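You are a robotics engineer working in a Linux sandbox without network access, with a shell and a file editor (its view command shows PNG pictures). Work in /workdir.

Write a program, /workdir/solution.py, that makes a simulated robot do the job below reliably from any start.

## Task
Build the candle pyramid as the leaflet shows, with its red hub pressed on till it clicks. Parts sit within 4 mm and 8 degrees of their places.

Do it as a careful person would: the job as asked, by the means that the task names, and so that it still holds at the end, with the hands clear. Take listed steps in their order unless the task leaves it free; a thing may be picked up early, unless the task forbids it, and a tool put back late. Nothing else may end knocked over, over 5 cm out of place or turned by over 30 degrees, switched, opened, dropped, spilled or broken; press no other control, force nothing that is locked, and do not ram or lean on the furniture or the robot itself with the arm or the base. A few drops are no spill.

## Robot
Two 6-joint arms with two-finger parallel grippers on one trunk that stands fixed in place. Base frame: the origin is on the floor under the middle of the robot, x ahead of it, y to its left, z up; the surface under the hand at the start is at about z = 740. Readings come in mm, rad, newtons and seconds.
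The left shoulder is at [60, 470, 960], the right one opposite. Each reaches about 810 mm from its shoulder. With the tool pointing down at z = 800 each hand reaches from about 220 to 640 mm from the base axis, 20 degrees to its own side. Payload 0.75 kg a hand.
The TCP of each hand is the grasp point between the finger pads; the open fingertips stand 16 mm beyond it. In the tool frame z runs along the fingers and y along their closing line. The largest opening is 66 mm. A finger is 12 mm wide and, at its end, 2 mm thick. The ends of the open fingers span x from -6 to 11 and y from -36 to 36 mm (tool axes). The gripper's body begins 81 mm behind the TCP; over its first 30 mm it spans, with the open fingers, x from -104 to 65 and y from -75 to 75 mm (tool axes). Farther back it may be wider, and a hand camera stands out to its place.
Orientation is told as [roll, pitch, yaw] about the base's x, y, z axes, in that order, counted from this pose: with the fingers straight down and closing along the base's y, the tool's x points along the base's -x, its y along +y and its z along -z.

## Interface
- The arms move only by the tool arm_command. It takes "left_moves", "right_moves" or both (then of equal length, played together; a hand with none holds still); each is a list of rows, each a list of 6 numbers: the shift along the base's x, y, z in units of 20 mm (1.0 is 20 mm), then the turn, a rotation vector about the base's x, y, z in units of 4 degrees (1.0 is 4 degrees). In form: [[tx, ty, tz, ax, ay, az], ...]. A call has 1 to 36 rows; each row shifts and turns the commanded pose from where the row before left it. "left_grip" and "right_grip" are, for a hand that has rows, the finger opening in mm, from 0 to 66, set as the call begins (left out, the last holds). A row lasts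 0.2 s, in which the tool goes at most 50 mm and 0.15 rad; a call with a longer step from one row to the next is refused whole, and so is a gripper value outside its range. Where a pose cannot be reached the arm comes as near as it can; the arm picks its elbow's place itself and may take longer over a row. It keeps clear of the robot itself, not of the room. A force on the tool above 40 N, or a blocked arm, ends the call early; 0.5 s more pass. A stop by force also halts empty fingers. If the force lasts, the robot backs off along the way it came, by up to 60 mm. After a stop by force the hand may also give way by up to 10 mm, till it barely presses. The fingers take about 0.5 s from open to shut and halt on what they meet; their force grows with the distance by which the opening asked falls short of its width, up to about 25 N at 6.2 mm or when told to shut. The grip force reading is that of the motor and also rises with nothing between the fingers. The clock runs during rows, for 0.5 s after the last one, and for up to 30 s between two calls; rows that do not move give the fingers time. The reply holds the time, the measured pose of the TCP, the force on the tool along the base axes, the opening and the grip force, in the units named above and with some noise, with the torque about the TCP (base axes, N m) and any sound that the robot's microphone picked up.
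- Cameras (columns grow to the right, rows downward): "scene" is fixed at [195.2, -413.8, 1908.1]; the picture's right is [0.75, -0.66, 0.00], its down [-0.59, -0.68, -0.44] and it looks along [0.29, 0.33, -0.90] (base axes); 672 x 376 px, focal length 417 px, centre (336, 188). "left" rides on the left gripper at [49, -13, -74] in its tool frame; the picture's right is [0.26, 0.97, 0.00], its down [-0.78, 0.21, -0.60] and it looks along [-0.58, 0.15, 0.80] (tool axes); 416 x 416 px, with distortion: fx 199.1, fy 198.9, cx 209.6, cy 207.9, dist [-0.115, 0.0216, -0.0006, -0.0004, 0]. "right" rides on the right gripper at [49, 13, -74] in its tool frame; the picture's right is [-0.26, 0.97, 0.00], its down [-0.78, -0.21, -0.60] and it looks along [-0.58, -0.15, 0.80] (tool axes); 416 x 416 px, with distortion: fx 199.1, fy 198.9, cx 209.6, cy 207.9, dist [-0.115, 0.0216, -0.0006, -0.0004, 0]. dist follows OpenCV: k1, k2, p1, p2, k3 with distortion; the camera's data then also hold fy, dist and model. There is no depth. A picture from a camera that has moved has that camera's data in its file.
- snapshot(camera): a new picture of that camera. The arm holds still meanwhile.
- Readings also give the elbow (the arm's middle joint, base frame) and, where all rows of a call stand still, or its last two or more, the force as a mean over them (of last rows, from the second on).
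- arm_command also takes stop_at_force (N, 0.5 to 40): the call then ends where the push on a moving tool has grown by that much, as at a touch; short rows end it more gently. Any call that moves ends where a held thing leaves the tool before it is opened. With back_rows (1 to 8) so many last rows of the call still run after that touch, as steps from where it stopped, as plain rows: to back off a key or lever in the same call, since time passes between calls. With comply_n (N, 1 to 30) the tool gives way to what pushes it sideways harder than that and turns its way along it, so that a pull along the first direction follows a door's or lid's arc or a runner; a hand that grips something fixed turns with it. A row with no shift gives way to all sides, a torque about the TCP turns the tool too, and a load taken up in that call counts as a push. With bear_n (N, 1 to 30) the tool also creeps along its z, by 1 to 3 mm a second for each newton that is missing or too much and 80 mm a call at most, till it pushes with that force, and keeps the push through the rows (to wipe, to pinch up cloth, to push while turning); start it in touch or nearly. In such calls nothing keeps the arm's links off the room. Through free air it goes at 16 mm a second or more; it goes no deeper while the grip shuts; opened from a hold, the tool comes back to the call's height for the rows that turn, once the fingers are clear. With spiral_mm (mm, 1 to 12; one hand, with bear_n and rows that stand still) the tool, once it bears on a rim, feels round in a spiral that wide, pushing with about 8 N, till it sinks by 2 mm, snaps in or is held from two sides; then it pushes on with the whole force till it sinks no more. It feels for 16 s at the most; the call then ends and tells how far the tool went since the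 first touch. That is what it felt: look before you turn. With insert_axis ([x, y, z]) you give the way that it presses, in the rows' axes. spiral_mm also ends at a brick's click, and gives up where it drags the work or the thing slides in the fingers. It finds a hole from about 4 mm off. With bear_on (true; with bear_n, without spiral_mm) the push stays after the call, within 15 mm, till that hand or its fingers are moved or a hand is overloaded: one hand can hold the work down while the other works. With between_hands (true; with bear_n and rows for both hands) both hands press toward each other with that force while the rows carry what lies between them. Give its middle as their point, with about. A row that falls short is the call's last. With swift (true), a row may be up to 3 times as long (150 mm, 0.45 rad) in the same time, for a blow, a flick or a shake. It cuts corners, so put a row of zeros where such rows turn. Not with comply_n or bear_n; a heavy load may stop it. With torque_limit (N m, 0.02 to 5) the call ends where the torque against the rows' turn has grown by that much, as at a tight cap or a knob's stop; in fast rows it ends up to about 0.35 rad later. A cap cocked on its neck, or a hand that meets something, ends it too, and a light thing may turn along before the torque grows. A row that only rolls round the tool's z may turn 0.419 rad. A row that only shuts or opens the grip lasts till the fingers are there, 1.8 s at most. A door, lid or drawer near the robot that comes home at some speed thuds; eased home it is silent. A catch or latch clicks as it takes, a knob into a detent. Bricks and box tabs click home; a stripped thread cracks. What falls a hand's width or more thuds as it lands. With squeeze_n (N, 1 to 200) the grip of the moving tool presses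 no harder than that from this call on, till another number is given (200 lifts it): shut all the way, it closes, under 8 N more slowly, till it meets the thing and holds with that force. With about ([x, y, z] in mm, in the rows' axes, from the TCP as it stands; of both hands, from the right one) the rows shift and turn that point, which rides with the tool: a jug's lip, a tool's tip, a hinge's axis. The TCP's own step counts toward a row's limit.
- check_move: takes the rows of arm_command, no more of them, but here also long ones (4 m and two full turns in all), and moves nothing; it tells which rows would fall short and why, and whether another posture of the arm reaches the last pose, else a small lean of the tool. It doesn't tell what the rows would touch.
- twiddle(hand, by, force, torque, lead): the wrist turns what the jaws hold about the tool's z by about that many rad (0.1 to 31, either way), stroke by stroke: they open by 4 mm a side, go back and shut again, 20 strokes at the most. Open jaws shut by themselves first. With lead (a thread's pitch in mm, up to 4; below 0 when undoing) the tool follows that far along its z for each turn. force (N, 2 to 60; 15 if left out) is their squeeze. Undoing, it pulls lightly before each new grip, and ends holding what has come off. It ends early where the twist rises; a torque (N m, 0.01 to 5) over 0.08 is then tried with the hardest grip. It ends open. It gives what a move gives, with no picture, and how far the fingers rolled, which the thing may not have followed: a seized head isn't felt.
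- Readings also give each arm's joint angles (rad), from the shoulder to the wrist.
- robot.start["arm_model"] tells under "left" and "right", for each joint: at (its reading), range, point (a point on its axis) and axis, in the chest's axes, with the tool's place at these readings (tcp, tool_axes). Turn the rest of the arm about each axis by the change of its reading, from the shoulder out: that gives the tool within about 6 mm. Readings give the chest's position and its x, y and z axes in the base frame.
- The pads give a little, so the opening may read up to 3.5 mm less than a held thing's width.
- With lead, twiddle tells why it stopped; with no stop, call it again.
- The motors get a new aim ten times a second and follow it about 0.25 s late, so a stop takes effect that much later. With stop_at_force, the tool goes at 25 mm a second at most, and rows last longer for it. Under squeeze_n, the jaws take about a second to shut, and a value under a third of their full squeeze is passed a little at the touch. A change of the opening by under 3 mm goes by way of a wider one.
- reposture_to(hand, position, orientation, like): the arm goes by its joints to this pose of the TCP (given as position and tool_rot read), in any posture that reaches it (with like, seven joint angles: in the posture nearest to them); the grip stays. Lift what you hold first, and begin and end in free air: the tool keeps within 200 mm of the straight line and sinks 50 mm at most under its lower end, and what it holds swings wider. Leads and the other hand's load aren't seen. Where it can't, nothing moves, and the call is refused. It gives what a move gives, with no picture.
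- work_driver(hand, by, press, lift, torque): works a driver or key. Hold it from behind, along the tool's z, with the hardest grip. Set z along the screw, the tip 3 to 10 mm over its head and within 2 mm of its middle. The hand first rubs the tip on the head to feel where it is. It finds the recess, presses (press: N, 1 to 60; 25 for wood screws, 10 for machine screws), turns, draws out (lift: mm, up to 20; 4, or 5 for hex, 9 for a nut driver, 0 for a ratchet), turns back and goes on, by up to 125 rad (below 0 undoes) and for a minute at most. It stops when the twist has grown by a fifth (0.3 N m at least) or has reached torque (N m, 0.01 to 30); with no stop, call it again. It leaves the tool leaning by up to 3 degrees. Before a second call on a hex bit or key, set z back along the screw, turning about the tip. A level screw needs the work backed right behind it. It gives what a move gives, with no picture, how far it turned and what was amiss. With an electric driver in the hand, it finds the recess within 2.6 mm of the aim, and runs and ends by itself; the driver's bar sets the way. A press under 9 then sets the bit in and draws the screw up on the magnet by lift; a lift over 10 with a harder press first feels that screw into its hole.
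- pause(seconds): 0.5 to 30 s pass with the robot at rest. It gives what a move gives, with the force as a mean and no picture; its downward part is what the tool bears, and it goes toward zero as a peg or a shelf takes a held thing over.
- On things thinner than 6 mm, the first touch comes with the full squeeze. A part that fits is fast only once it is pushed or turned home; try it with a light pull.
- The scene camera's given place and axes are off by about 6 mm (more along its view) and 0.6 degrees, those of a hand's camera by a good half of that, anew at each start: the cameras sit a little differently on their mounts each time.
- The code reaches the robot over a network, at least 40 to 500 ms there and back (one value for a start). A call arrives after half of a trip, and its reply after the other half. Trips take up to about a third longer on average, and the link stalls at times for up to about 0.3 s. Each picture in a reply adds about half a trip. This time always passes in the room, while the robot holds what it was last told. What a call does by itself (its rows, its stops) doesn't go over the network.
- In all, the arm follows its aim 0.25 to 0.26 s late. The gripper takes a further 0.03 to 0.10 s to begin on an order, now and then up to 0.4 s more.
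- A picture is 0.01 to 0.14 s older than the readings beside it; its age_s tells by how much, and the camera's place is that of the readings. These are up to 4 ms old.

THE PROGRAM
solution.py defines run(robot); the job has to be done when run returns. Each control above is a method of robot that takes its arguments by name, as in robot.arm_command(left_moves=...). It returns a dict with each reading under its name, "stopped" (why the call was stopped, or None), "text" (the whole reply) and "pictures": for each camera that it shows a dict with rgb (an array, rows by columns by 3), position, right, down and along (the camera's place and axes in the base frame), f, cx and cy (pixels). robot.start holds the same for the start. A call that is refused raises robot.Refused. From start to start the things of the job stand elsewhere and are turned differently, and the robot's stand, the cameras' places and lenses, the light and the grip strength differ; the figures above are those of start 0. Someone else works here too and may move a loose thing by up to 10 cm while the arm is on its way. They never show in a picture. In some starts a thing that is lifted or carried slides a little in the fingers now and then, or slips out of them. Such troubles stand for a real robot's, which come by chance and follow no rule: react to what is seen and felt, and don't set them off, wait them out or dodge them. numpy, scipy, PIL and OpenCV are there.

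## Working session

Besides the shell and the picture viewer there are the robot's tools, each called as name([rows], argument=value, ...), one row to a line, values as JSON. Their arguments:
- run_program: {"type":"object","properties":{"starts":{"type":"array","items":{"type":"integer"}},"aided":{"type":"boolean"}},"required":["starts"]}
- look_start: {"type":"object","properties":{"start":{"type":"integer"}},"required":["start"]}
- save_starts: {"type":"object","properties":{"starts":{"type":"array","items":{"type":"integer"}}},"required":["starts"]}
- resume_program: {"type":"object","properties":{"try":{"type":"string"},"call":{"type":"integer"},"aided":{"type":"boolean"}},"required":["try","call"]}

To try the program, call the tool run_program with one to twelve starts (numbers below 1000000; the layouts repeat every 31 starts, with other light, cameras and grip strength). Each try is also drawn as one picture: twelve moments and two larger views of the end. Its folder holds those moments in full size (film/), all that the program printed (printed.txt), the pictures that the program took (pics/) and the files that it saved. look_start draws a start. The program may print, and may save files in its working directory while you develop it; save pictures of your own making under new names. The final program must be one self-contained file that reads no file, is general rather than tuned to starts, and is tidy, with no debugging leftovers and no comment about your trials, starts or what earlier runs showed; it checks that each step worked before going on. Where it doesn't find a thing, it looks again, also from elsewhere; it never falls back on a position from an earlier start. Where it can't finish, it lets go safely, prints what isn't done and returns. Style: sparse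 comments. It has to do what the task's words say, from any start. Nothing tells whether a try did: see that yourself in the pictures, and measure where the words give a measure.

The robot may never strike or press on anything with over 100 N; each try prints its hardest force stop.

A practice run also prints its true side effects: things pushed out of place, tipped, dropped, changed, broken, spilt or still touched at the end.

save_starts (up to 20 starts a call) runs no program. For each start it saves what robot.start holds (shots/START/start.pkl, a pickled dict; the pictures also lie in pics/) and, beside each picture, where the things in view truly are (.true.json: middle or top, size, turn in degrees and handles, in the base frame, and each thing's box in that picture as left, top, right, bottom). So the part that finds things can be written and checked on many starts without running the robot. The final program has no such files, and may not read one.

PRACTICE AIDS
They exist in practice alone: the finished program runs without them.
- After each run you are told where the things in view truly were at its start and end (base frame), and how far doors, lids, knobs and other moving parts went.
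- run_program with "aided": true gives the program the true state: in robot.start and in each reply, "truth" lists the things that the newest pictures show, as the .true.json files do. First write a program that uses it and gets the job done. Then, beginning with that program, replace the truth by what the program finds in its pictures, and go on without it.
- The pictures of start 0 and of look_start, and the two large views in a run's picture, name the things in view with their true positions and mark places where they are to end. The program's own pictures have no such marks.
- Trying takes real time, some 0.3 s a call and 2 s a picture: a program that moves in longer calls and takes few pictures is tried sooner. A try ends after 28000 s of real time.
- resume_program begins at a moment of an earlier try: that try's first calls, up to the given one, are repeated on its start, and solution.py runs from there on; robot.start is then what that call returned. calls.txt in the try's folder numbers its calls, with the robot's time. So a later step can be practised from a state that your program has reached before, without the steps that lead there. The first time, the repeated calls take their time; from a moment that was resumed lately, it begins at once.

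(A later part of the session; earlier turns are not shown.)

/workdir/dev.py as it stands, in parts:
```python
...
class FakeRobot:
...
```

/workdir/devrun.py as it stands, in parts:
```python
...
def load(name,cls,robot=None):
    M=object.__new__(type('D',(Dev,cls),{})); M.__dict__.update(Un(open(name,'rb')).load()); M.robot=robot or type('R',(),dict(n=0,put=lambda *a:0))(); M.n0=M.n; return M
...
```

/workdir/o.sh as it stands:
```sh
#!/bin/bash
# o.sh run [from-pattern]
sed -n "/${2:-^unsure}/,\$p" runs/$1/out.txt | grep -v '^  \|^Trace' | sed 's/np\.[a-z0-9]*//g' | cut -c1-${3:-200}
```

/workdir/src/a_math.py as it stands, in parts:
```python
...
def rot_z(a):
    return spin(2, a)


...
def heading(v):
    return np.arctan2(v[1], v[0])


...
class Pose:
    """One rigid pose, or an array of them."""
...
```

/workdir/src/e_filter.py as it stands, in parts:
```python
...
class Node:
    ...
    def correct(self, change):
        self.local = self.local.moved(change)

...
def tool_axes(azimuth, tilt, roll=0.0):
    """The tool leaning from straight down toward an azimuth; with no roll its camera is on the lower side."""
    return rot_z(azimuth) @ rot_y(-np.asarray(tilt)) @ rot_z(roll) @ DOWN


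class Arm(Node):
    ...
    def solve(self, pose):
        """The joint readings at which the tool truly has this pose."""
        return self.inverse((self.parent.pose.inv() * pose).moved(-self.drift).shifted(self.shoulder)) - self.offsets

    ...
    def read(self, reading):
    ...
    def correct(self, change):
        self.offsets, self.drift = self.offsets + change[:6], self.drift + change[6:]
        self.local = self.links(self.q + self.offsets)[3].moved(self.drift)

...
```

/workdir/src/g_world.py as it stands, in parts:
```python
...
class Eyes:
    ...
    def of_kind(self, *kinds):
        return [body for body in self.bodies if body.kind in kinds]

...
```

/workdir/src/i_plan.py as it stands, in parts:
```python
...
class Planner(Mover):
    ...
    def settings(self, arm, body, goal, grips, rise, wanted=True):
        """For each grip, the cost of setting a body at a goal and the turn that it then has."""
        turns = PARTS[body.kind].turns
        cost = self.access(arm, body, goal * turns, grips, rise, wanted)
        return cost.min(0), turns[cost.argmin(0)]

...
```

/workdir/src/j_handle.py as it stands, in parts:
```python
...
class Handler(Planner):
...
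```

```bash
cd /workdir; ./o.sh 024_start24 '^107 pillar' 190 | head -230
```

```text
107 pillar [((0.87), 'right', (0)), ((2.24), 'right', (26)), ((0.9), 'right', (0))]
124 at grip [-0.21  0.17  0.08  0.52  0.17 -0.84]
126 closed 14.2 [ 0.82  1.08  0.07  0.62  0.35 -0.74]
128 lifted 14.2 [-0.43 -0.86  0.58  0.07 -0.42 -0.35]
== checkpoint 128 t=294 cpu 51
133 far [ 8.2 -5.1 22.7] tilt [-1.5  0. ] sig 0.4 Fz 2.4 >0.5 R:pi191/61 R:pi145/61 R:pi170/57,ba15/53 L:pi50/82,ba145/73 
138 over [ 0.3 -1.2 18.3] tilt [-0.4  0.3] sig 0.6 Fz -2.4  e5.5>4.4>0.8 R:pi170/60,ba15/40 L:pi46/73,ba147/78 
143 moved [ 0.7 -0.4 14.7] tilt [-0.1  0.2] sig 0.8 Fz -4.6  e3.5>4.3>3.7>2.6>0.9 
144 pushed [0.6 0.3 4.6] tilt [-0.3  0.4] sig 0.8 Fz 3.3  
146 seen [ 0.6 -0.2  3.7] tilt [-0.4  0.6] sig 0.4 Fz 3.3  R:pi170/60,ba27/55 L:pi60/81,ba134/77 
147 pushed [-1.3 -0.2  0.1] tilt [0.1 0.4] sig 0.5 Fz 4.7  
149 seen [-0.3 -0.2  0.3] tilt [-0.4  0.5] sig 0.4 Fz 4.7  R:pi172/59,ba21/61 L:pi68/75,ba130/80 
154 sits [-0.76 -0.42  0.13] 0.52
== checkpoint 154 t=339 cpu 59
157 pillar [((0.89), 'right', (0)), ((0.92), 'right', (0))]
167 at grip [-0.16  0.79  0.85  0.24 -0.41 -0.47]
174 closed 14.3 [ 1.46  1.04  2.04  0.3  -0.64 -0.83]
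176 lifted 14.3 [-0.01 -0.75  0.21  0.54 -0.22 -0.31]
== checkpoint 176 t=379 cpu 61
180 far [ 2.8 -0.9 26. ] tilt [-0.4  0.1] sig 0.3 Fz 1.9 .6>0.6>1.2>0.9 R:pi160/76 R:pi212/72,ba110/83 L:pi64/92,ba166/87 
183 over [ 0.7  0.7 17.4] tilt [ 0.2 -0.2] sig 0.3 Fz 1.4  e0.8 R:pi209/66,ba94/79 L:pi70/87,ba168/86 
190 moved [-0.2 -0.7 15.4] tilt [-0.1 -0.2] sig 0.7 Fz -4.7  e3.2>2.1>2.2>1.1>1.1>2.2>0.8 
191 pushed [1.2 0.6 5.9] tilt [-0.3 -0.1] sig 0.7 Fz 2.4  
193 seen [ 0.7 -0.5  6.4] tilt [-0.3  0.4] sig 0.3 Fz 2.4  R:pi210/65,ba79/78 L:pi45/100,ba157/85 
194 pushed [-0.6 -1.1  1. ] tilt [0.1 0.1] sig 0.4 Fz 5.1  
196 seen [ 0.1 -1.   0.3] tilt [-0.4  0.1] sig 0.3 Fz 5.1  R:pi219/59,ba74/78 L:pi42/97,ba156/84 
201 sits [ 0.26 -0.72  0.24] 0.17
== checkpoint 201 t=418 cpu 70
203 pillar [((0.91), 'right', (0))]
221 at grip [ 0.12 -0.71 -1.08  0.23 -0.28 -1.13]
230 closed 14.4 [-1.38 -2.56 -2.66  0.01  0.15 -1.28]
232 lifted 14.4 [-0.23  0.86  0.02 -0.66  0.28  0.32]
== checkpoint 232 t=468 cpu 74
236 far [ 3.4 -4.6 28.7] tilt [-0.1 -0.5] sig 0.4 Fz 1.7 .4>0.6>0.9>1.6 R:pi240/71 R:pi188/75,ba128/76 L:pi27/66,ba102/84 
241 over [-0.5  0.1 17.7] tilt [ 0.  -0.3] sig 0.3 Fz -2.8  e3.9>3.5>1.0 R:pi208/77,ba123/73 L:pi29/75,ba99/82 
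244 moved [-0.2 -0.6 15.4] tilt [-0.1 -0. ] sig 0.6 Fz -4.3  e3.9>1.9>0.7 
245 pushed [0.1 0.7 4.5] tilt [-0.3 -0.2] sig 0.6 Fz 2.7  
247 seen [0.9 0.6 3.8] tilt [-0.  -0.2] sig 0.4 Fz 2.7  R:pi211/72,ba121/74 L:ba93/87,pi28/64 
248 pushed [ 0.8  0.1 -0.8] tilt [-0.6 -0.1] sig 0.5 Fz 5.4  
250 seen [0.7 0.5 0.3] tilt [-1.1 -1. ] sig 0.5 Fz 5.4  R:pi207/71,ba122/77 L:ba85/87,pi30/60 
255 sits [0.67 0.45 0.83] 0.35
== checkpoint 255 t=501 cpu 83
257 yoke [((1.23), 'right', (10))]
267 at grip [-0.41 -0.21 -0.01 -0.08 -0.08 -0.9 ]
269 closed 12.7 [-2.68 -0.2  -1.31 -0.25  0.39 -0.95]
271 lifted 12.7 [-0.19  0.02 -0.01  0.38  0.03  0.12]
== checkpoint 271 t=534 cpu 84
276 far [ 1.4 -4.4 68.1] tilt [-1.2 -0.4] yaw 1.2 sig 0.4 Fz 1.7 79,tu120/81,pi20/85,ba132/86,pi101/88,pi85/97 L:yo189/89,tu136/87,pi85/82,pi91/84,ba102/83,pi69/81 
276 shaft [('turntable', array([  1.1,  -0.2, 227.1])), ('pillar', array([  1.1,  69.4, 182.8])), ('pillar', array([-60.9, -35.9, 182.4])), ('pillar', array([ 61.9, -35.8, 182.1]))]
281 thread [ 0.5 -1.  65.2] tilt [-0.2  0.1] yaw 0.5 sig 0.3 Fz -3.7 /81,tu124/79,pi15/80,ba125/88,pi99/79,pi85/90 L:yo189/88,tu135/88,pi87/80,pi91/87,ba99/86,pi70/85 
281 shaft [('turntable', array([  1. ,  -0.3, 227.2])), ('pillar', array([  1. ,  69.3, 182.8])), ('pillar', array([-60.9, -35.9, 182.4])), ('pillar', array([ 61.8, -36. , 182.1]))]
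284 thread [ 0.8 -0.4 61.8] tilt [-0.3  0.1] yaw 0.4 sig 0.3 Fz 2.6 81,tu127/79,pi16/93,ba126/87,pi101/79,pi76/93 L:yo186/87,tu133/86,pi85/76,pi91/84,ba99/87,pi67/86 
284 shaft [('turntable', array([  0.9,  -0.4, 227.2])), ('pillar', array([  0.9,  69.2, 182.9])), ('pillar', array([-60.9, -36. , 182.3])), ('pillar', array([ 61.7, -36.1, 182.1]))]
287 thread [ 0.9 -0.5 47.8] tilt [-0.2  0. ] yaw 0.5 sig 0.3 Fz 3.8 74,tu118/77,pi26/65,ba133/86,pi108/80,pi65/92 L:yo169/88,tu122/89,pi85/77,pi92/85,ba100/87,pi66/80 
292 over [-0.   0.9 17.7] tilt [-0.3 -0.1] yaw 0.4 sig 0.3 Fz 3.6 80,tu142/74,pi49/63,ba158/86,pi100/84,pi51/98 L:yo150/94,tu125/87,pi72/76,pi83/86,ba100/86,pi48/68 
294 moved [ 0.4 -0.2 14.6] tilt [-0.4 -0.1] yaw 0.5 sig 0.4 Fz 1.3  e1.1>0.6 
295 pushed [ 1.  -0.2  3.4] tilt [-0.4 -0.2] yaw 0.6 sig 0.5 Fz 1.6  
297 seen [ 0.7 -0.4  3.9] tilt [-0.4 -0.4] yaw 0.4 sig 0.3 Fz 1.6 /70,yo116/87,pi62/70,ba169/87,pi95/77,pi51/74 L:tu127/87,yo150/92,pi66/80,pi76/86,ba91/83,pi30/63 
298 pushed [-1.3 -0.3  1.1] tilt [-0.  0.] yaw 0.6 sig 0.4 Fz 6.7  
300 seen [-0.  -0.7  1. ] tilt [ 0.2 -0.4] yaw 0.5 sig 0.3 Fz 6.7 /69,yo114/78,pi72/73,ba168/87,pi94/73,pi51/90 L:tu125/88,yo141/92,pi69/79,pi75/86,ba90/80,pi32/71 
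305 sits [ 0.82 -0.81  0.9 ] 0.41
== checkpoint 305 t=585 cpu 95
307 candle [((2.26), 'left', (6)), ((inf), 'left', (0)), ((1.2), 'left', (2))]
318 at grip [0.02 0.41 0.65 0.59 0.8  0.17]
320 closed 12.5 [-1.77  0.9   0.44  0.69  1.02  0.29]
322 lifted 12.5 [-0.91  0.08  0.02 -0.09 -0.14  0.15]
== checkpoint 322 t=619 cpu 97
327 far [ 0.3 -1.7 29.4] tilt [-1.1  1.3] sig 0.3 Fz 1.8 1>1.1 L:ca12/100 L:ca24/87 L:ba106/66,ca87/94 R:ba148/89,ca32/100 
331 over [ 0.9  1.1 19.8] tilt [-0.1  0.2] sig 0.3 Fz 2.0  e6.6>0.4 L:ba117/71,ca90/86 R:ba142/91,ca34/100 
336 moved [-0.5 -0.3 17. ] tilt [-0.2  0.1] sig 0.6 Fz -2.7  e4.0>4.6>2.3>2.3>0.6 
337 pushed [ 0.2 -0.1 11.7] tilt [-0.1  0.3] sig 0.7 Fz 4.9  
339 seen [-0.2  0.1 12.5] tilt [-0.1  0.4] sig 0.4 Fz 4.9  L:ba114/79,ca68/95 R:ba130/89,ca26/100 
342 over [ 0.9  0.2 15.5] tilt [-0.4  0.6] sig 0.3 Fz -3.7  L:ba118/78,ca81/92 R:ba139/92,ca33/96 
343 moved [-0.2 -0.2 17.7] tilt [0.  0.3] sig 0.4 Fz -3.8  e0.8 
344 pushed [ 0.5  1.3 15.2] tilt [ 0.1 -0.3] sig 0.5 Fz 7.0  
346 seen [ 0.4  1.4 14.9] tilt [ 0.3 -0.4] sig 0.3 Fz 7.0  L:ba117/70,ca81/95 R:ba133/90,ca28/100 
349 over [ 2.6  0.8 16.9] tilt [ 0.  -0.1] sig 0.3 Fz -4.9  L:ba115/73,ca82/93 R:ba137/89,ca36/100 
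351 moved [ 0.1  0.  15.9] tilt [-0.2  0.1] sig 0.5 Fz -4.7  e2.3>1.1 
352 pushed [-1.4  1.8 13.9] tilt [-0.1 -0.4] sig 0.5 Fz 5.4  
354 seen [-0.2  1.7 14.6] tilt [-1.2 -0.1] sig 0.3 Fz 5.4  L:ba117/75,ca82/90 R:ba135/88,ca32/100 
357 over [ 0.6  3.1 19.1] tilt [-1.5 -0.5] sig 0.3 Fz -5.1  L:ba117/67,ca92/83 R:ba143/88,ca33/100 
362 moved [ 0.8 -0.1 17. ] tilt [-0.   0.1] sig 0.6 Fz 1.9  e2.2>2.2>2.1>2.0>0.7 
363 pushed [0.2 0.7 9.3] tilt [-0.1 -0.1] sig 0.7 Fz 3.0  
365 seen [0.2 0.4 9.9] tilt [-0.6  0. ] sig 0.4 Fz 3.0  L:ba123/81,ca62/91 R:ba128/93,ca26/96 
366 pushed [-0.5  0.6  2.1] tilt [ 0.2 -0.1] sig 0.5 Fz 7.3  
368 seen [0.1 0.3 1.8] tilt [ 0.3 -0.2] sig 0.4 Fz 7.3  L:ba136/77,ca51/92 R:ba127/88,ca24/100 
369 pushed [-2.1  1.7  2.1] tilt [ 0.6 -0.5] sig 0.5 Fz 10.6  
371 seen [-0.3  0.3  1.7] tilt [-0.9  0.6] sig 0.4 Fz 10.6  L:ba145/77,ca51/98 R:ba126/91,ca26/96 
372 pushed [-2.2  3.5  1.8] tilt [ 1.  -1.1] sig 0.5 Fz 12.0  
374 seen [-0.1  0.3  1.8] tilt [-1.6  2. ] sig 0.4 Fz 12.0  L:ba151/78,ca55/96 R:ba126/92,ca26/100 
379 sits [-0.16 -0.58  1.88] 0.35
== checkpoint 379 t=701 cpu 104
381 hub [((0.87), 'right', (4))]
398 at grip [ 1.07  1.37  0.3   0.01 -0.34 -0.79]
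401 closed 62.7 [-1.64 -0.05 -1.94  0.21  0.15 -1.34]
403 lifted 62.7 [-1.64  0.28  0.2   0.32 -0.02  0.61]
== checkpoint 403 t=741 cpu 105
407 far [ 5.1 -1.3 31.1] tilt [ 0.1 -0.6] sig 0.4 Fz 0.2 0 R:yo149/84,tu46/91,ba34/76,pi36/86,hu197/89 L:yo154/90,tu58/93,pi75/73,pi41/70,ba71/95,hu180/86 
414 over [ 0.   1.2 20.3] tilt [ 0.4 -0.1] sig 0.4 Fz -0.6 8 R:yo165/79,tu52/94,ba34/58,pi25/56,hu206/91 L:yo140/94,tu56/91,pi77/68,pi42/76,ba72/94,hu169/85 
416 moved [-0.   0.7 18.1] tilt [ 0.4 -0.3] sig 0.5 Fz -2.7  e1.1>1.1 
417 pushed [-0.7 -0.2  8.4] tilt [0.5 0. ] sig 0.6 Fz 2.2  
419 seen [-0.5 -1.4  9. ] tilt [0.5 0.2] sig 0.6 Fz 2.2  R:yo165/76,tu60/85,ba31/48,pi31/61,hu199/89 L:yo109/83,tu50/94,pi69/75,pi42/71,ba70/94,hu159/84 
420 !! heard='snap'heard: snap 
420 pushed [ 2.7 -2.6  8.6] tilt [-0.6  1.1] sig 0.6 Fz 8.8  heard='snap'heard: snap
422 seen [ 0.4 -1.7  7.2] tilt [-0.1  0.6] sig 0.6 Fz 8.8  R:yo171/73,tu53/88,ba31/54,pi32/50,hu199/87 L:yo105/80,tu53/96,pi69/68,pi44/75,ba70/95,hu160/86 heard='snap'heard: snap
423 pushed [ 3.6 -2.9  6.9] tilt [-1.1  1.5] sig 0.6 Fz 10.4  
425 seen [ 0.4 -1.6  7.6] tilt [0.1 0.6] sig 0.5 Fz 10.4  R:yo171/77,tu55/89,ba30/60,pi28/64,hu190/92 L:yo93/79,tu55/94,pi69/68,pi43/69,ba69/94,hu167/86 
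426 pushed [ 4.4 -4.1  7.5] tilt [-1.2  2. ] sig 0.7 Fz 13.4  
428 seen [ 0.8 -2.4  7.7] tilt [0.4 0.5] sig 0.6 Fz 13.4 /80,tu53/90,pi10/100,ba19/57,pi33/66,hu161/90 L:yo83/73,tu52/94,pi68/66,pi42/61,ba69/97,hu171/84 
433 sits [-3.65  2.15  6.59] 0.41
== checkpoint 433 t=793 cpu 115
435 vane [((1.65), 'left', (13)), ((1.26), 'left', (1)), ((1.01), 'left', (3)), ((1.68), 'left', (1)), ((1.43), 'left', (13)), ((1.55), 'left', (10))]
441 at grip [ 0.2  -0.21  0.09 -0.39  0.13  0.03]
443 closed 8.1 [-1.56 -1.13 -0.2  -0.64  0.33  0.34]
445 lifted 8.1 [-0.91 -0.28 -0.59  0.74 -0.02 -0.1 ]
== checkpoint 445 t=817 cpu 116
449 retraced vane [ -7.6    0.13 -12.93   0.     0.     0.  ] [  0.05  -2.49 -14.94  -0.62  -1.25  -2.45] 0.62
449 far [ 1.8 -2.1 29.9] tilt [-1.  -0.8] yaw -4.0 sig 1.3 Fz -3.4 va142/71 L:va97/76 L:yo24/79,va96/78,hu200/80 R:yo149/93,va104/62,tu148/81,pi97/89,ba107/89,pi22/81,hu169/89 
453 over [-0.2  1.1 24.1] tilt [ 0.3 -0.3] yaw 2.3 sig 0.7 Fz -4.9  e3.0>2.0 L:yo36/77,va97/81,hu224/73 R:yo154/94,tu150/82,va113/38,pi97/94,ba108/86,pi18/83,hu159/89 
457 moved [ 0.3  0.4 17.3] tilt [-0.1 -0.1] yaw -0.2 sig 0.9 Fz 2.3  e3.7>3.3>3.2>2.8 
458 pushed [ 0.4  1.1 17.5] tilt [-1.2 -0.3] yaw -0.3 sig 0.9 Fz 6.9  
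460 retraced vane [0. 0. 0. 0. 0. 0.] [-0.19 -0.78 -1.26  1.4  -2.31  1.85] 0.66
460 seen [-1.  -1.3 16.9] tilt [-1.3 -3.2] yaw 1.7 sig 1.3 Fz 6.9  L:yo32/78,va96/71,hu241/74 R:yo156/94,tu154/81,va99/65,pi101/88,ba110/92,pi21/71,hu146/86 
463 over [-0.6  2.1 25.1] tilt [-1.9  0. ] yaw -0.1 sig 0.7 Fz -5.3  L:yo30/70,va96/78,hu220/74 R:yo155/96,tu155/81,va108/64,pi99/88,ba109/91,pi22/68,hu162/87 
468 moved [-0.4  0.6 19.7] tilt [-0.1 -0.3] yaw -0.2 sig 0.9 Fz -3.9  e6.3>1.5>1.8>3.8>0.8 
469 pushed [ 1.2 -0.5 15.8] tilt [-0.8 -0.3] yaw -0.3 sig 0.9 Fz 7.4  
471 retraced vane [ 7.53 -0.11 12.97  0.    0.    0.  ] [ 2.35  4.24 12.37  0.05 -1.71  1.04] 0.66
471 seen [-1.9  6.5 14.1] tilt [-1.3 -1.5] yaw 0.5 sig 1.6 Fz 7.4  L:yo28/85,va90/76,hu240/77 R:yo153/96,tu155/79,va93/65,pi99/88,ba112/91,pi22/72,hu162/76 
472 pushed [ 3.5 -0.7 11.3] tilt [-2.1  0.1] yaw -0.1 sig 1.6 Fz 6.7  
473 retraced vane [-0.19  0.   -2.35  0.    8.   -0.  ] [-4.17 -4.31  3.97 -1.96  0.62 -0.23] 0.91
474 seen [ 0.4  3.6 15. ] tilt [4.7 3.4] yaw -0.6 sig 0.7 Fz 6.7  L:yo24/95,va88/90,hu239/74 R:yo157/96,va89/57,tu140/80,pi89/82,ba116/86,pi11/100,hu171/83 
476 pushed [ 1.1  1.7 -2.5] tilt [-0.8 -0.3] yaw -0.2 sig 0.9 Fz 4.3  
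478 seen [-1.3  3.3  0.9] tilt [-0.5  0.4] yaw -0.1 sig 0.7 Fz 4.3  L:yo28/89,va53/94,hu274/77 R:yo155/96,tu147/82,va40/77,pi100/89,ba119/86,hu147/78 
483 sits [-1.2   3.4   0.24] 2.4
== checkpoint 483 t=883 cpu 134
485 vane [((1.85), 'left', (13)), ((inf), 'left', (0)), ((inf), 'left', (0)), ((1.43), 'left', (13)), ((1.56), 'left', (10))]
496 at grip [-0.65  0.03  1.31 -0.08  0.21  0.3 ]
500 closed 8.0 [ 0.21  0.39 -0.75  0.18  0.48  0.23]
502 retraced vane [-1.73  0.    0.54  0.   -8.   -0.  ] [-4.21  0.88 -1.42 -3.65  4.08 -2.82] 0.88
502 lifted 8.0 [ 0.32  0.81  4.45  1.07 -3.97  4.5 ]
== checkpoint 502 t=916 cpu 137
505 retraced vane [-2.36  0.    0.54  0.   -8.   -0.  ] [ 2.93  4.55  2.57 -5.49 -2.58  0.21] 0.8
506 retraced vane [ 3.12  0.56 -2.44  0.    0.    0.  ] [ 0.53  0.85 -3.84 -4.7   8.91  3.03] 0.98
506 retraced hub [ 0.    0.    0.   -0.21 -0.17 -6.99] [ 2.42 -1.64  0.54  0.21 -1.    5.78] 0.81
506 far [ 3.1  5.4 35.1] tilt [ 3.6 -2.5] yaw 2.8 sig 1.9 Fz 0.9 87 L:va50/80,yo48/81,pi58/65,ba13/100,hu56/76 R:yo63/77,pi12/66,va53/98,hu73/80 
509 retraced vane [ 10.58   0.17 -10.63   0.     0.     0.  ] [ 2.89  4.69 -2.83 -0.03 -0.16  0.27] 0.93
510 retraced vane [0. 0. 0. 0. 0. 0.] [ -1.88  -3.55 -11.96  -0.79  -0.49   0.14] 0.97
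510 over [-1.4 -3.2 25.9] tilt [0.2 1.2] yaw -0.3 sig 1.9 Fz -4.8 1.5 L:va57/92,yo48/89,pi40/75,ba23/86,hu77/81 R:yo66/81,pi10/30,va38/97,pi14/85,hu82/67 
512 moved [ 0.2  0.5 18.9] tilt [-0.3  0.6] yaw -0.4 sig 1.9 Fz 0.5  e3.2>1.2 
513 pushed [-1.6  1.4 17.8] tilt [0.2 1. ] yaw -0.4 sig 2.0 Fz 5.8  
515 seen [-1.6  1.8 17.5] tilt [0.8 2.3] yaw -1.1 sig 0.4 Fz 5.8  L:va78/78,yo46/82,pi39/61,ba25/64,hu87/75 R:yo67/79,pi9/55,pi9/100,va44/84,hu82/78 
518 over [-1.2  1.3 21.8] tilt [0.4 2.8] yaw -1.6 sig 0.4 Fz -2.8  L:va69/84,yo48/83,pi39/79,ba25/80,hu82/78 R:yo61/83,pi10/80,pi14/100,va43/88,hu83/75 
525 moved [-0.3 -0.6 19.3] tilt [-0.2  0.7] yaw -0.6 sig 0.8 Fz 0.2  e2.1>0.6>7.2>5.1>5.2>3.2>1.0 
526 pushed [-1.3 -0.9 16.7] tilt [0.5 1.1] yaw -0.1 sig 0.8 Fz 4.9  
528 seen [-2.5  4.8 15.9] tilt [-0.3  3.1] yaw -0.4 sig 0.8 Fz 4.9  L:va75/82,yo46/84,pi55/38,ba28/64,hu85/74 R:yo63/84,pi8/100,pi12/100,va43/83,hu85/77 
530 retraced vane [ 2.77  0.33 -2.87  0.    0.    0.  ] [ 1.23  1.6  -0.1   0.89 -0.47 -0.21] 0.86
531 over [-1.5  3.3 21.6] tilt [-0.3  2.4] yaw -0.8 sig 2.2 Fz -6.1  L:va70/85,yo44/84,pi36/72,ba27/77,hu78/76 R:yo70/75,va42/88,hu93/74 
533 moved [ 0.1 -0.  19.6] tilt [0.1 0.7] yaw -0.7 sig 2.2 Fz -3.7  e1.4>0.4 
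534 pushed [-1.8  0.7 17.2] tilt [0.3 1.1] yaw -0.5 sig 2.2 Fz 0.1  
535 retraced vane [ 2.76  0.24 -2.88  0.    0.    0.  ] [ 1.83  0.73  0.47  0.01 -1.13 -0.1 ] 0.79
536 seen [-4.7  1.2 17.3] tilt [0.2 2.3] yaw -0.5 sig 0.4 Fz 0.1  L:va71/78,yo48/83,pi45/33,ba29/58,hu81/77 R:yo69/78,va44/86,hu88/64 
538 retraced vane [ 2.73  0.3  -2.9   0.    0.    0.  ] [ 1.39  1.31 -0.23  0.15 -0.27  0.03] 0.8
539 over [-3.8  2.4 21.6] tilt [-0.5  1.6] yaw -0.7 sig 2.1 Fz -4.2  L:va71/80,yo41/90,pi33/51,ba27/66,hu69/84 R:yo69/75,va38/89,hu93/72 
543 moved [-0.7 -1.2 20.3] tilt [-0.1  0.6] yaw -0.4 sig 2.2 Fz -5.0  e1.0>2.0>1.1>0.7 
544 pushed [-0.  -2.5 16.6] tilt [0.3 1.2] yaw 0.2 sig 2.2 Fz 4.8  
545 retraced vane [ 10.33   0.81 -10.85   0.     0.     0.  ] [ 3.91  2.78 -4.53  2.06  0.52  0.01] 0.85
546 seen [-1.  -5.  17.4] tilt [0.8 2.3] yaw 0.8 sig 2.6 Fz 4.8  L:va60/85,yo49/83,pi50/62,ba27/88,hu82/76 R:yo70/68,va39/82,hu83/62 
548 retraced pillar [0. 0. 0. 0. 0. 0.] [-1.25 -2.15  1.8  -1.49  0.83  0.05] 0.84
549 over [-2.8 -5.1 24.3] tilt [0.8 3.3] yaw -0.7 sig 0.3 Fz -6.2  L:va75/72,yo44/86,pi56/83,ba27/74,hu77/80 R:yo66/77,va34/97,hu88/69 
550 moved [ 0.6  0.2 20.5] tilt [-0.1  0.7] yaw -0.6 sig 0.5 Fz -3.7  e0.7 
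551 pushed [ 1.8 -2.2  4.2] tilt [-0.2  0.4] yaw 0.1 sig 0.6 Fz 3.9  
553 seen [-0.9 -0.5  3.8] tilt [-1.5  0.7] yaw -0.4 sig 0.4 Fz 3.9 0/73,yo56/75,tu11/81,pi62/74,ba32/65,hu102/74 R:yo75/69,tu12/50,va41/87,hu83/73 
554 pushed [-0.1 -1.4  2.5] tilt [0.2 1.1] yaw -0.3 sig 0.6 Fz 2.6  
556 seen [-0.7 -0.1  1.1] tilt [-0.2  0.3] yaw -0.8 sig 0.4 Fz 2.6 79/69,yo56/82,tu9/88,pi64/76,ba28/71,hu108/72 R:yo81/76,tu11/54,pi8/87,pi8/87,va44/90,hu84/61 
561 sits [-0.69  1.05 -1.15] 3.17
== checkpoint 561 t=1010 cpu 162
cpu 160.975526968 calls 561
```

```bash
cd /workdir; cat t30.py; cat runs/010*/printed.txt | tail -5; ls runs/010*; grep -il "side eff" -r runs/*/printed.txt runs/*/calls.txt | head; python - <<'E'
import json,glob,pickle
T=json.load(open('shots/24/pics/000_scene.true.json'))['things']
for t in T[:16]: print(str(t)[:260])
print(glob.glob('shots/24/*')+glob.glob('shots/24/pics/*'))
E
```

```text
from devrun import *
M=load('runs/023_start0/ck_110.pkl',Handler)
for a in M.arms.values(): a.held=None
SH=dict(base=BASE,turntable=TURNTABLE,tree=TREE,pillar=PILLAR,yoke=YOKE,candle=CANDLE,hub=HUB,vane=VANE); base=M.bodies[0]; L,R=M.arms.values()
def test(x,y,yaw):
    for b in M.bodies: b.shape=None
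    base.shape=BASE; base.parent=None; base.local=Pose((x,y,740),rot_z(yaw*DEG)); out=''
    for kind in ('turntable','tree','pillar','yoke','candle','hub','vane'):
        part=PARTS[kind]; host=M.of_kind(part.host)[0]; b=M.of_kind(kind)[0]
        for arm in dict(tree=[L],candle=[L,R],vane=[L]).get(kind,[R]):
            n=sum(np.isfinite(M.settings(arm,b,host.pose*seat,part.grips,part.entry+HOVER)[0]).any() for seat in part.seats); out+=str(n)
        for b,seat in zip(M.of_kind(kind),part.seats): b.shape=SH[kind]; b.parent=host; b.local=seat
    return out
print('turntable treesL pillars yoke candL candR hub vanes')
for x in (300,380,450,520,590): print(x,[test(x,y,int(sys.argv[1])) for y in (120,40,-40,-120,-200)])
runs/010_start0:
calls.txt
film
film.png
log.pkl
out.txt
pics
printed.txt
solution.py

runs/010_start1:
calls.txt
film
film.png
log.pkl
out.txt
pics
printed.txt
solution.py
{'name': 'pyramid base', 'centre': [423.0, 8.0, 760.0], 'size': [200.0, 200.0, 40.0], 'yaw': 91.0, 'tilt': 0, 'foot_top_z': [740.0, 780.0], 'box': [325, 114, 401, 187]}
{'name': 'turntable', 'centre': [243.0, -417.0, 844.0], 'size': [104.0, 104.0, 208.0], 'yaw': 12.0, 'tilt': 0, 'foot_top_z': [740.0, 948.0], 'box': [520, 175, 556, 202]}
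{'name': 'little fir tree', 'centre': [598.0, 283.0, 772.0], 'size': [28.0, 28.0, 64.0], 'yaw': 76.0, 'tilt': 0, 'foot_top_z': [740.0, 804.0], 'box': [243, 100, 254, 112]}
{'name': 'pyramid candle', 'centre': [208.0, 380.0, 782.0], 'size': [14.0, 14.0, 75.0], 'yaw': -90.0, 'tilt': 0, 'foot_top_z': [745.0, 820.0], 'box': [226, 254, 238, 262]}
{'name': 'little fir tree', 'centre': [311.0, 369.0, 772.0], 'size': [28.0, 28.0, 64.0], 'yaw': -58.0, 'tilt': 0, 'foot_top_z': [740.0, 804.0], 'box': [227, 212, 238, 223]}
{'name': 'pyramid candle', 'centre': [208.0, 335.0, 782.0], 'size': [14.0, 14.0, 75.0], 'yaw': -90.0, 'tilt': 0, 'foot_top_z': [745.0, 820.0], 'box': [245, 250, 256, 258]}
{'name': 'little fir tree', 'centre': [275.0, 147.0, 772.0], 'size': [28.0, 28.0, 64.0], 'yaw': -133.0, 'tilt': 0, 'foot_top_z': [740.0, 804.0], 'box': [316, 208, 327, 219]}
{'name': 'pyramid candle', 'centre': [209.0, 290.0, 782.0], 'size': [14.0, 14.0, 75.0], 'yaw': -90.0, 'tilt': 0, 'foot_top_z': [745.0, 820.0], 'box': [264, 246, 274, 254]}
{'name': 'turned pillar', 'centre': [481.0, -200.0, 841.0], 'size': [16.0, 16.0, 174.0], 'yaw': -79.0, 'tilt': 0, 'foot_top_z': [754.0, 928.0], 'box': [433, 84, 451, 111]}
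{'name': 'turned pillar', 'centre': [490.0, -244.0, 841.0], 'size': [16.0, 16.0, 174.0], 'yaw': -79.0, 'tilt': 0, 'foot_top_z': [754.0, 928.0], 'box': [447, 77, 469, 109]}
{'name': 'turned pillar', 'centre': [498.0, -288.0, 841.0], 'size': [16.0, 16.0, 174.0], 'yaw': -79.0, 'tilt': 0, 'foot_top_z': [754.0, 928.0], 'box': [463, 70, 486, 103]}
{'name': 'three-armed yoke', 'centre': [260.0, -247.0, 745.0], 'size': [145.0, 128.0, 10.0], 'yaw': 20.0, 'tilt': 0, 'foot_top_z': [740.0, 750.0], 'box': [450, 167, 508, 206]}
{'name': 'pyramid vane', 'centre': [498.0, 525.0, 747.0], 'size': [116.0, 36.0, 35.0], 'yaw': 16.0, 'tilt': 36, 'foot_top_z': [713.0, 781.0], 'box': [149, 141, 164, 159]}
{'name': 'pyramid vane', 'centre': [419.0, 381.0, 765.0], 'size': [116.0, 36.0, 35.0], 'yaw': 0.0, 'tilt': 2, 'foot_top_z': [746.0, 784.0], 'box': [211, 160, 226, 199]}
{'name': 'pyramid vane', 'centre': [419.0, 331.0, 765.0], 'size': [116.0, 36.0, 35.0], 'yaw': 0.0, 'tilt': 2, 'foot_top_z': [746.0, 784.0], 'box': [230, 152, 246, 195]}
{'name': 'pyramid vane', 'centre': [290.0, 244.0, 747.0], 'size': [116.0, 36.0, 35.0], 'yaw': -109.0, 'tilt': 36, 'foot_top_z': [713.0, 781.0], 'box': [260, 210, 307, 226]}
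['shots/24/start.pkl', 'shots/24/pics', 'shots/24/pics/000_scene.png', 'shots/24/pics/000_left.json', 'shots/24/pics/000_left.png', 'shots/24/pics/000_scene.json', 'shots/24/pics/000_scene.true.json', 'shots/24/pics/000_right.true.json', 'shots/24/pics/000_right.png', 'shots/24/pics/000_left.true.json', 'shots/24/pics/000_right.json']
```

```bash
cd /workdir; cat > t36.py <<'E'
from devrun import *
S=pickle.load(open('shots/0/start.pkl','rb'))
M=Handler(FakeRobot(S))
SH=dict(base=BASE,turntable=TURNTABLE,tree=TREE,pillar=PILLAR,yoke=YOKE,candle=CANDLE,hub=HUB,vane=VANE); base=M.bodies[0]; L,R=M.arms.values()
for a in (L,R):
    spot=vec(330,-560*a.sign,1080); a.q=a.solve(Pose(spot,tool_axes(heading(spot-a.shoulder),0.2))); a.correct(np.zeros(12))
def test(x,y,yaw,kinds):
    for b in M.bodies: b.shape=None
    base.shape=BASE; base.parent=None; base.local=Pose((x,y,740),rot_z(yaw*DEG)); out={}
    for kind in ('turntable','tree','pillar','yoke','candle','hub','vane'):
        part=PARTS[kind]; host=M.of_kind(part.host)[0]; b=M.of_kind(kind)[0]
        if kind in kinds:
            for arm in dict(tree=[L],candle=[L,R],vane=[L]).get(kind,[R]):
                out[kind,arm.name]=[(M.settings(arm,b,host.pose*seat,part.grips,part.entry+HOVER)[0]+part.costs).min() for seat in part.seats]
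        for b,seat in zip(M.of_kind(kind),part.seats): b.shape=SH[kind]; b.parent=host; b.local=seat
    return out
f=lambda v:'-' if v>9 else str(min(9,int(v*2)))
t=time.time()
for x in (300,360,420,480,540):
    for y in (120,60,0,-60,-120):
        print(x,'%4d'%y,'dL %d dR %d'%(np.hypot(x-60,y-470),np.hypot(x-60,y+470)),end='  ')
        away=np.arctan2(y-470,x-60)/DEG
        for d in (0,30,60,90):
            o=test(x,y,away-90+d,('pillar','candle','yoke')+('tree','vane')*(d==0))
            print(d,':',' '.join(k[0][0]+''.join(map(f,v)) for k,v in o.items()),end=' | ')
        print()
print(time.time()-t)
E
python t36.py
```

```text
300  120 dL 424 dR 636  0 : t110 p1-1 y1 c100 c1-- v111101 | 30 : p121 y1 c101 c1-- | 60 : p111 y1 c203 c1-3 | 90 : p211 y1 c101 c1-1 | 
300   60 dL 475 dR 581  0 : t210 p121 y1 c110 c11- v111111 | 30 : p121 y1 c-01 c1-1 | 60 : p111 y1 c-03 c1-3 | 90 : p111 y0 c-01 c1-1 | 
300    0 dL 527 dR 527  0 : t221 p011 y0 c-11 c11- v211211 | 30 : p011 y1 c-11 c0-1 | 60 : p111 y1 c-03 c0-3 | 90 : p110 y0 c-01 c1-1 | 
300  -60 dL 581 dR 475  0 : t2-1 p011 y0 c-31 c111 v-11-11 | 30 : p011 y0 c-11 c031 | 60 : p010 y0 c-13 c0-3 | 90 : p110 y0 c-11 c0-1 | 
300 -120 dL 636 dR 424  0 : t3-1 p011 y0 c--1 c001 v-11-11 | 30 : p011 y0 c-11 c011 | 60 : p010 y1 c-13 c023 | 90 : p010 y0 c-1- c022 | 
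360  120 dL 460 dR 661  0 : t110 p1-1 y1 c110 c1-- v111101 | 30 : p121 y1 c301 c1-- | 60 : p111 y1 c-01 c1-1 | 90 : p-11 y1 c301 c2-1 | 
360   60 dL 508 dR 609  0 : t110 p151 y1 c110 c1-- v111111 | 30 : p121 y1 c-01 c1-1 | 60 : p111 y1 c-01 c1-1 | 90 : p111 y0 c-01 c1-1 | 
360    0 dL 557 dR 557  0 : t1-1 p021 y0 c-11 c022 v-11-11 | 30 : p111 y1 c-11 c0-1 | 60 : p110 y0 c-01 c0-1 | 90 : p110 y0 c-01 c1-1 | 
360  -60 dL 609 dR 508  0 : t1-1 p011 y0 c--1 c011 v-11-11 | 30 : p011 y1 c-11 c0-1 | 60 : p010 y0 c-11 c0-1 | 90 : p110 y0 c-12 c0-1 | 
360 -120 dL 661 dR 460  0 : t1-1 p011 y0 c--1 c011 v-22-11 | 30 : p011 y0 c-11 c0-1 | 60 : p010 y0 c-11 c0-1 | 90 : p010 y0 c-1- c011 | 
420  120 dL 502 dR 691  0 : t110 p1-1 y1 c110 c1-- v111101 | 30 : p131 y1 c-01 c1-1 | 60 : p211 y1 c-01 c1-1 | 90 : p-11 y2 c-01 c--1 | 
420   60 dL 545 dR 640  0 : t150 p161 y1 c110 c1-2 v411511 | 30 : p121 y1 c-01 c1-1 | 60 : p111 y0 c-01 c1-1 | 90 : p-11 y1 c-01 c2-1 | 
420    0 dL 592 dR 592  0 : t1-1 p021 y1 c--0 c0-1 v-11-11 | 30 : p111 y1 c-11 c0-1 | 60 : p110 y0 c-01 c1-1 | 90 : p110 y0 c-01 c1-1 | 
420  -60 dL 640 dR 545  0 : t1-1 p011 y0 c--1 c0-1 v-11-11 | 30 : p011 y0 c-11 c0-1 | 60 : p110 y0 c-11 c0-1 | 90 : p110 y0 c-11 c1-1 | 
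420 -120 dL 691 dR 502  0 : t1-1 p011 y0 c--1 c021 v-23-22 | 30 : p010 y0 c-21 c0-1 | 60 : p010 y0 c-11 c0-1 | 90 : p110 y0 c-12 c011 | 
480  120 dL 546 dR 724  0 : t150 p1-1 y2 c110 c1-- v511501 | 30 : p341 y1 c-01 c1-1 | 60 : p-21 y1 c-01 c3-1 | 90 : p-11 y- c-01 c--1 | 
480   60 dL 586 dR 676  0 : t1-0 p1-1 y1 c430 c1-2 v-11-11 | 30 : p121 y1 c-11 c1-1 | 60 : p211 y0 c-01 c1-1 | 90 : p-11 y- c-01 c--1 | 
480    0 dL 630 dR 630  0 : t1-1 p121 y1 c--1 c0-1 v-11-11 | 30 : p110 y1 c-11 c0-1 | 60 : p110 y0 c-01 c1-1 | 90 : p-10 y1 c-01 c--1 | 
480  -60 dL 676 dR 586  0 : t1-1 p021 y1 c--1 c0-1 v-22-11 | 30 : p010 y0 c-11 c0-1 | 60 : p110 y0 c-11 c0-1 | 90 : p210 y0 c-11 c1-0 | 
480 -120 dL 724 dR 546  0 : t3-1 p011 y0 c--1 c0-1 v----22 | 30 : p010 y0 c--1 c0-1 | 60 : p110 y0 c-11 c0-1 | 90 : p110 y0 c-1- c120 | 
540  120 dL 594 dR 760  0 : t1-0 p4-1 y- c--0 c1-- v-11-11 | 30 : p--1 y1 c-01 c2-2 | 60 : p-31 y- c-01 c--1 | 90 : p-12 y- c-01 c--1 | 
540   60 dL 631 dR 715  0 : t1-0 p1-1 y1 c--0 c1-3 v-11-11 | 30 : p331 y1 c-11 c1-1 | 60 : p-11 y1 c-01 c--1 | 90 : p-11 y- c-01 c--1 | 
540    0 dL 671 dR 671  0 : t1-1 p131 y1 c--1 c0-1 v-22-11 | 30 : p111 y0 c-11 c1-1 | 60 : p310 y0 c-11 c1-1 | 90 : p-11 y- c-01 c--0 | 
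540  -60 dL 715 dR 631  0 : t2-1 p121 y0 c--1 c0-1 v----22 | 30 : p110 y0 c--1 c0-1 | 60 : p110 y0 c-11 c1-1 | 90 : p-10 y1 c-1- c--0 | 
540 -120 dL 760 dR 594  0 : t--2 p011 y0 c--1 c0-1 v------ | 30 : p010 y0 c--1 c0-1 | 60 : p110 y0 c-22 c1-1 | 90 : p310 y0 c-1- c-30 | 
84.27093482017517
```

```bash
cd /workdir; python - <<'E'
import re,numpy as np
t=open('lay.txt').read()
for m in re.finditer(r'--- (\d+) .*?base \((-?\d+),(-?\d+),\d+ y(-?\d+)',t,re.S):
    n,x,y,w=map(int,m.groups()); away=np.degrees(np.arctan2(y-470,x-60))
    print('%d:(%d,%d) L%d R%d d%d'%(n,x,y,np.hypot(x-60,y-470),np.hypot(x-60,y+470),(w-away+90)%120),end='; ')
E
echo; grep -n "t103\|t9[0-9]\|t[1-9][0-9])" lay.txt | grep -v "vane\|turntable" | cut -c1-150; grep vane lay.txt | grep -o "t[0-9]*)" | sort | uniq -c
```

```text
0:(484,4) L630 R635 d52; 1:(501,-103) L723 R573 d54; 2:(409,-51) L627 R545 d83; 3:(403,3) L579 R584 d0; 4:(468,-200) L784 R489 d58; 5:(409,-133) L696 R485 d61; 6:(466,39) L592 R651 d109; 7:(405,-153) L712 R468 d59; 8:(418,-150) L715 R480 d59; 9:(316,-6) L540 R529 d93; 10:(498,12) L633 R651 d51; 11:(489,-61) L682 R592 d51; 12:(528,-118) L751 R585 d46; 13:(502,-86) L710 R585 d53; 14:(417,-94) L667 R518 d56; 15:(469,-99) L700 R552 d52; 16:(412,-68) L642 R534 d63; 17:(571,-88) L756 R638 d18; 18:(394,-1) L577 R575 d54; 19:(342,-96) L632 R468 d64; 20:(585,-22) L719 R690 d106; 21:(316,-43) L573 R497 d85; 22:(480,-29) L652 R609 d51; 23:(376,3) L563 R568 d54; 24:(423,8) L587 R600 d112; 25:(390,-141) L694 R465 d69; 26:(428,14) L585 R608 d54; 27:(425,-86) L665 R529 d58; 28:(484,-52) L672 R595 d49; 29:(479,-108) L713 R553 d49; 30:(340,42) L511 R583 d27; 
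26:   tree (238,12,751 y-83 t103) (562,247,772 y144 t0) (243,493,751 y132 t103)
      1 t19)
     51 t2)
      1 t30)
     70 t36)
      1 t37)
```

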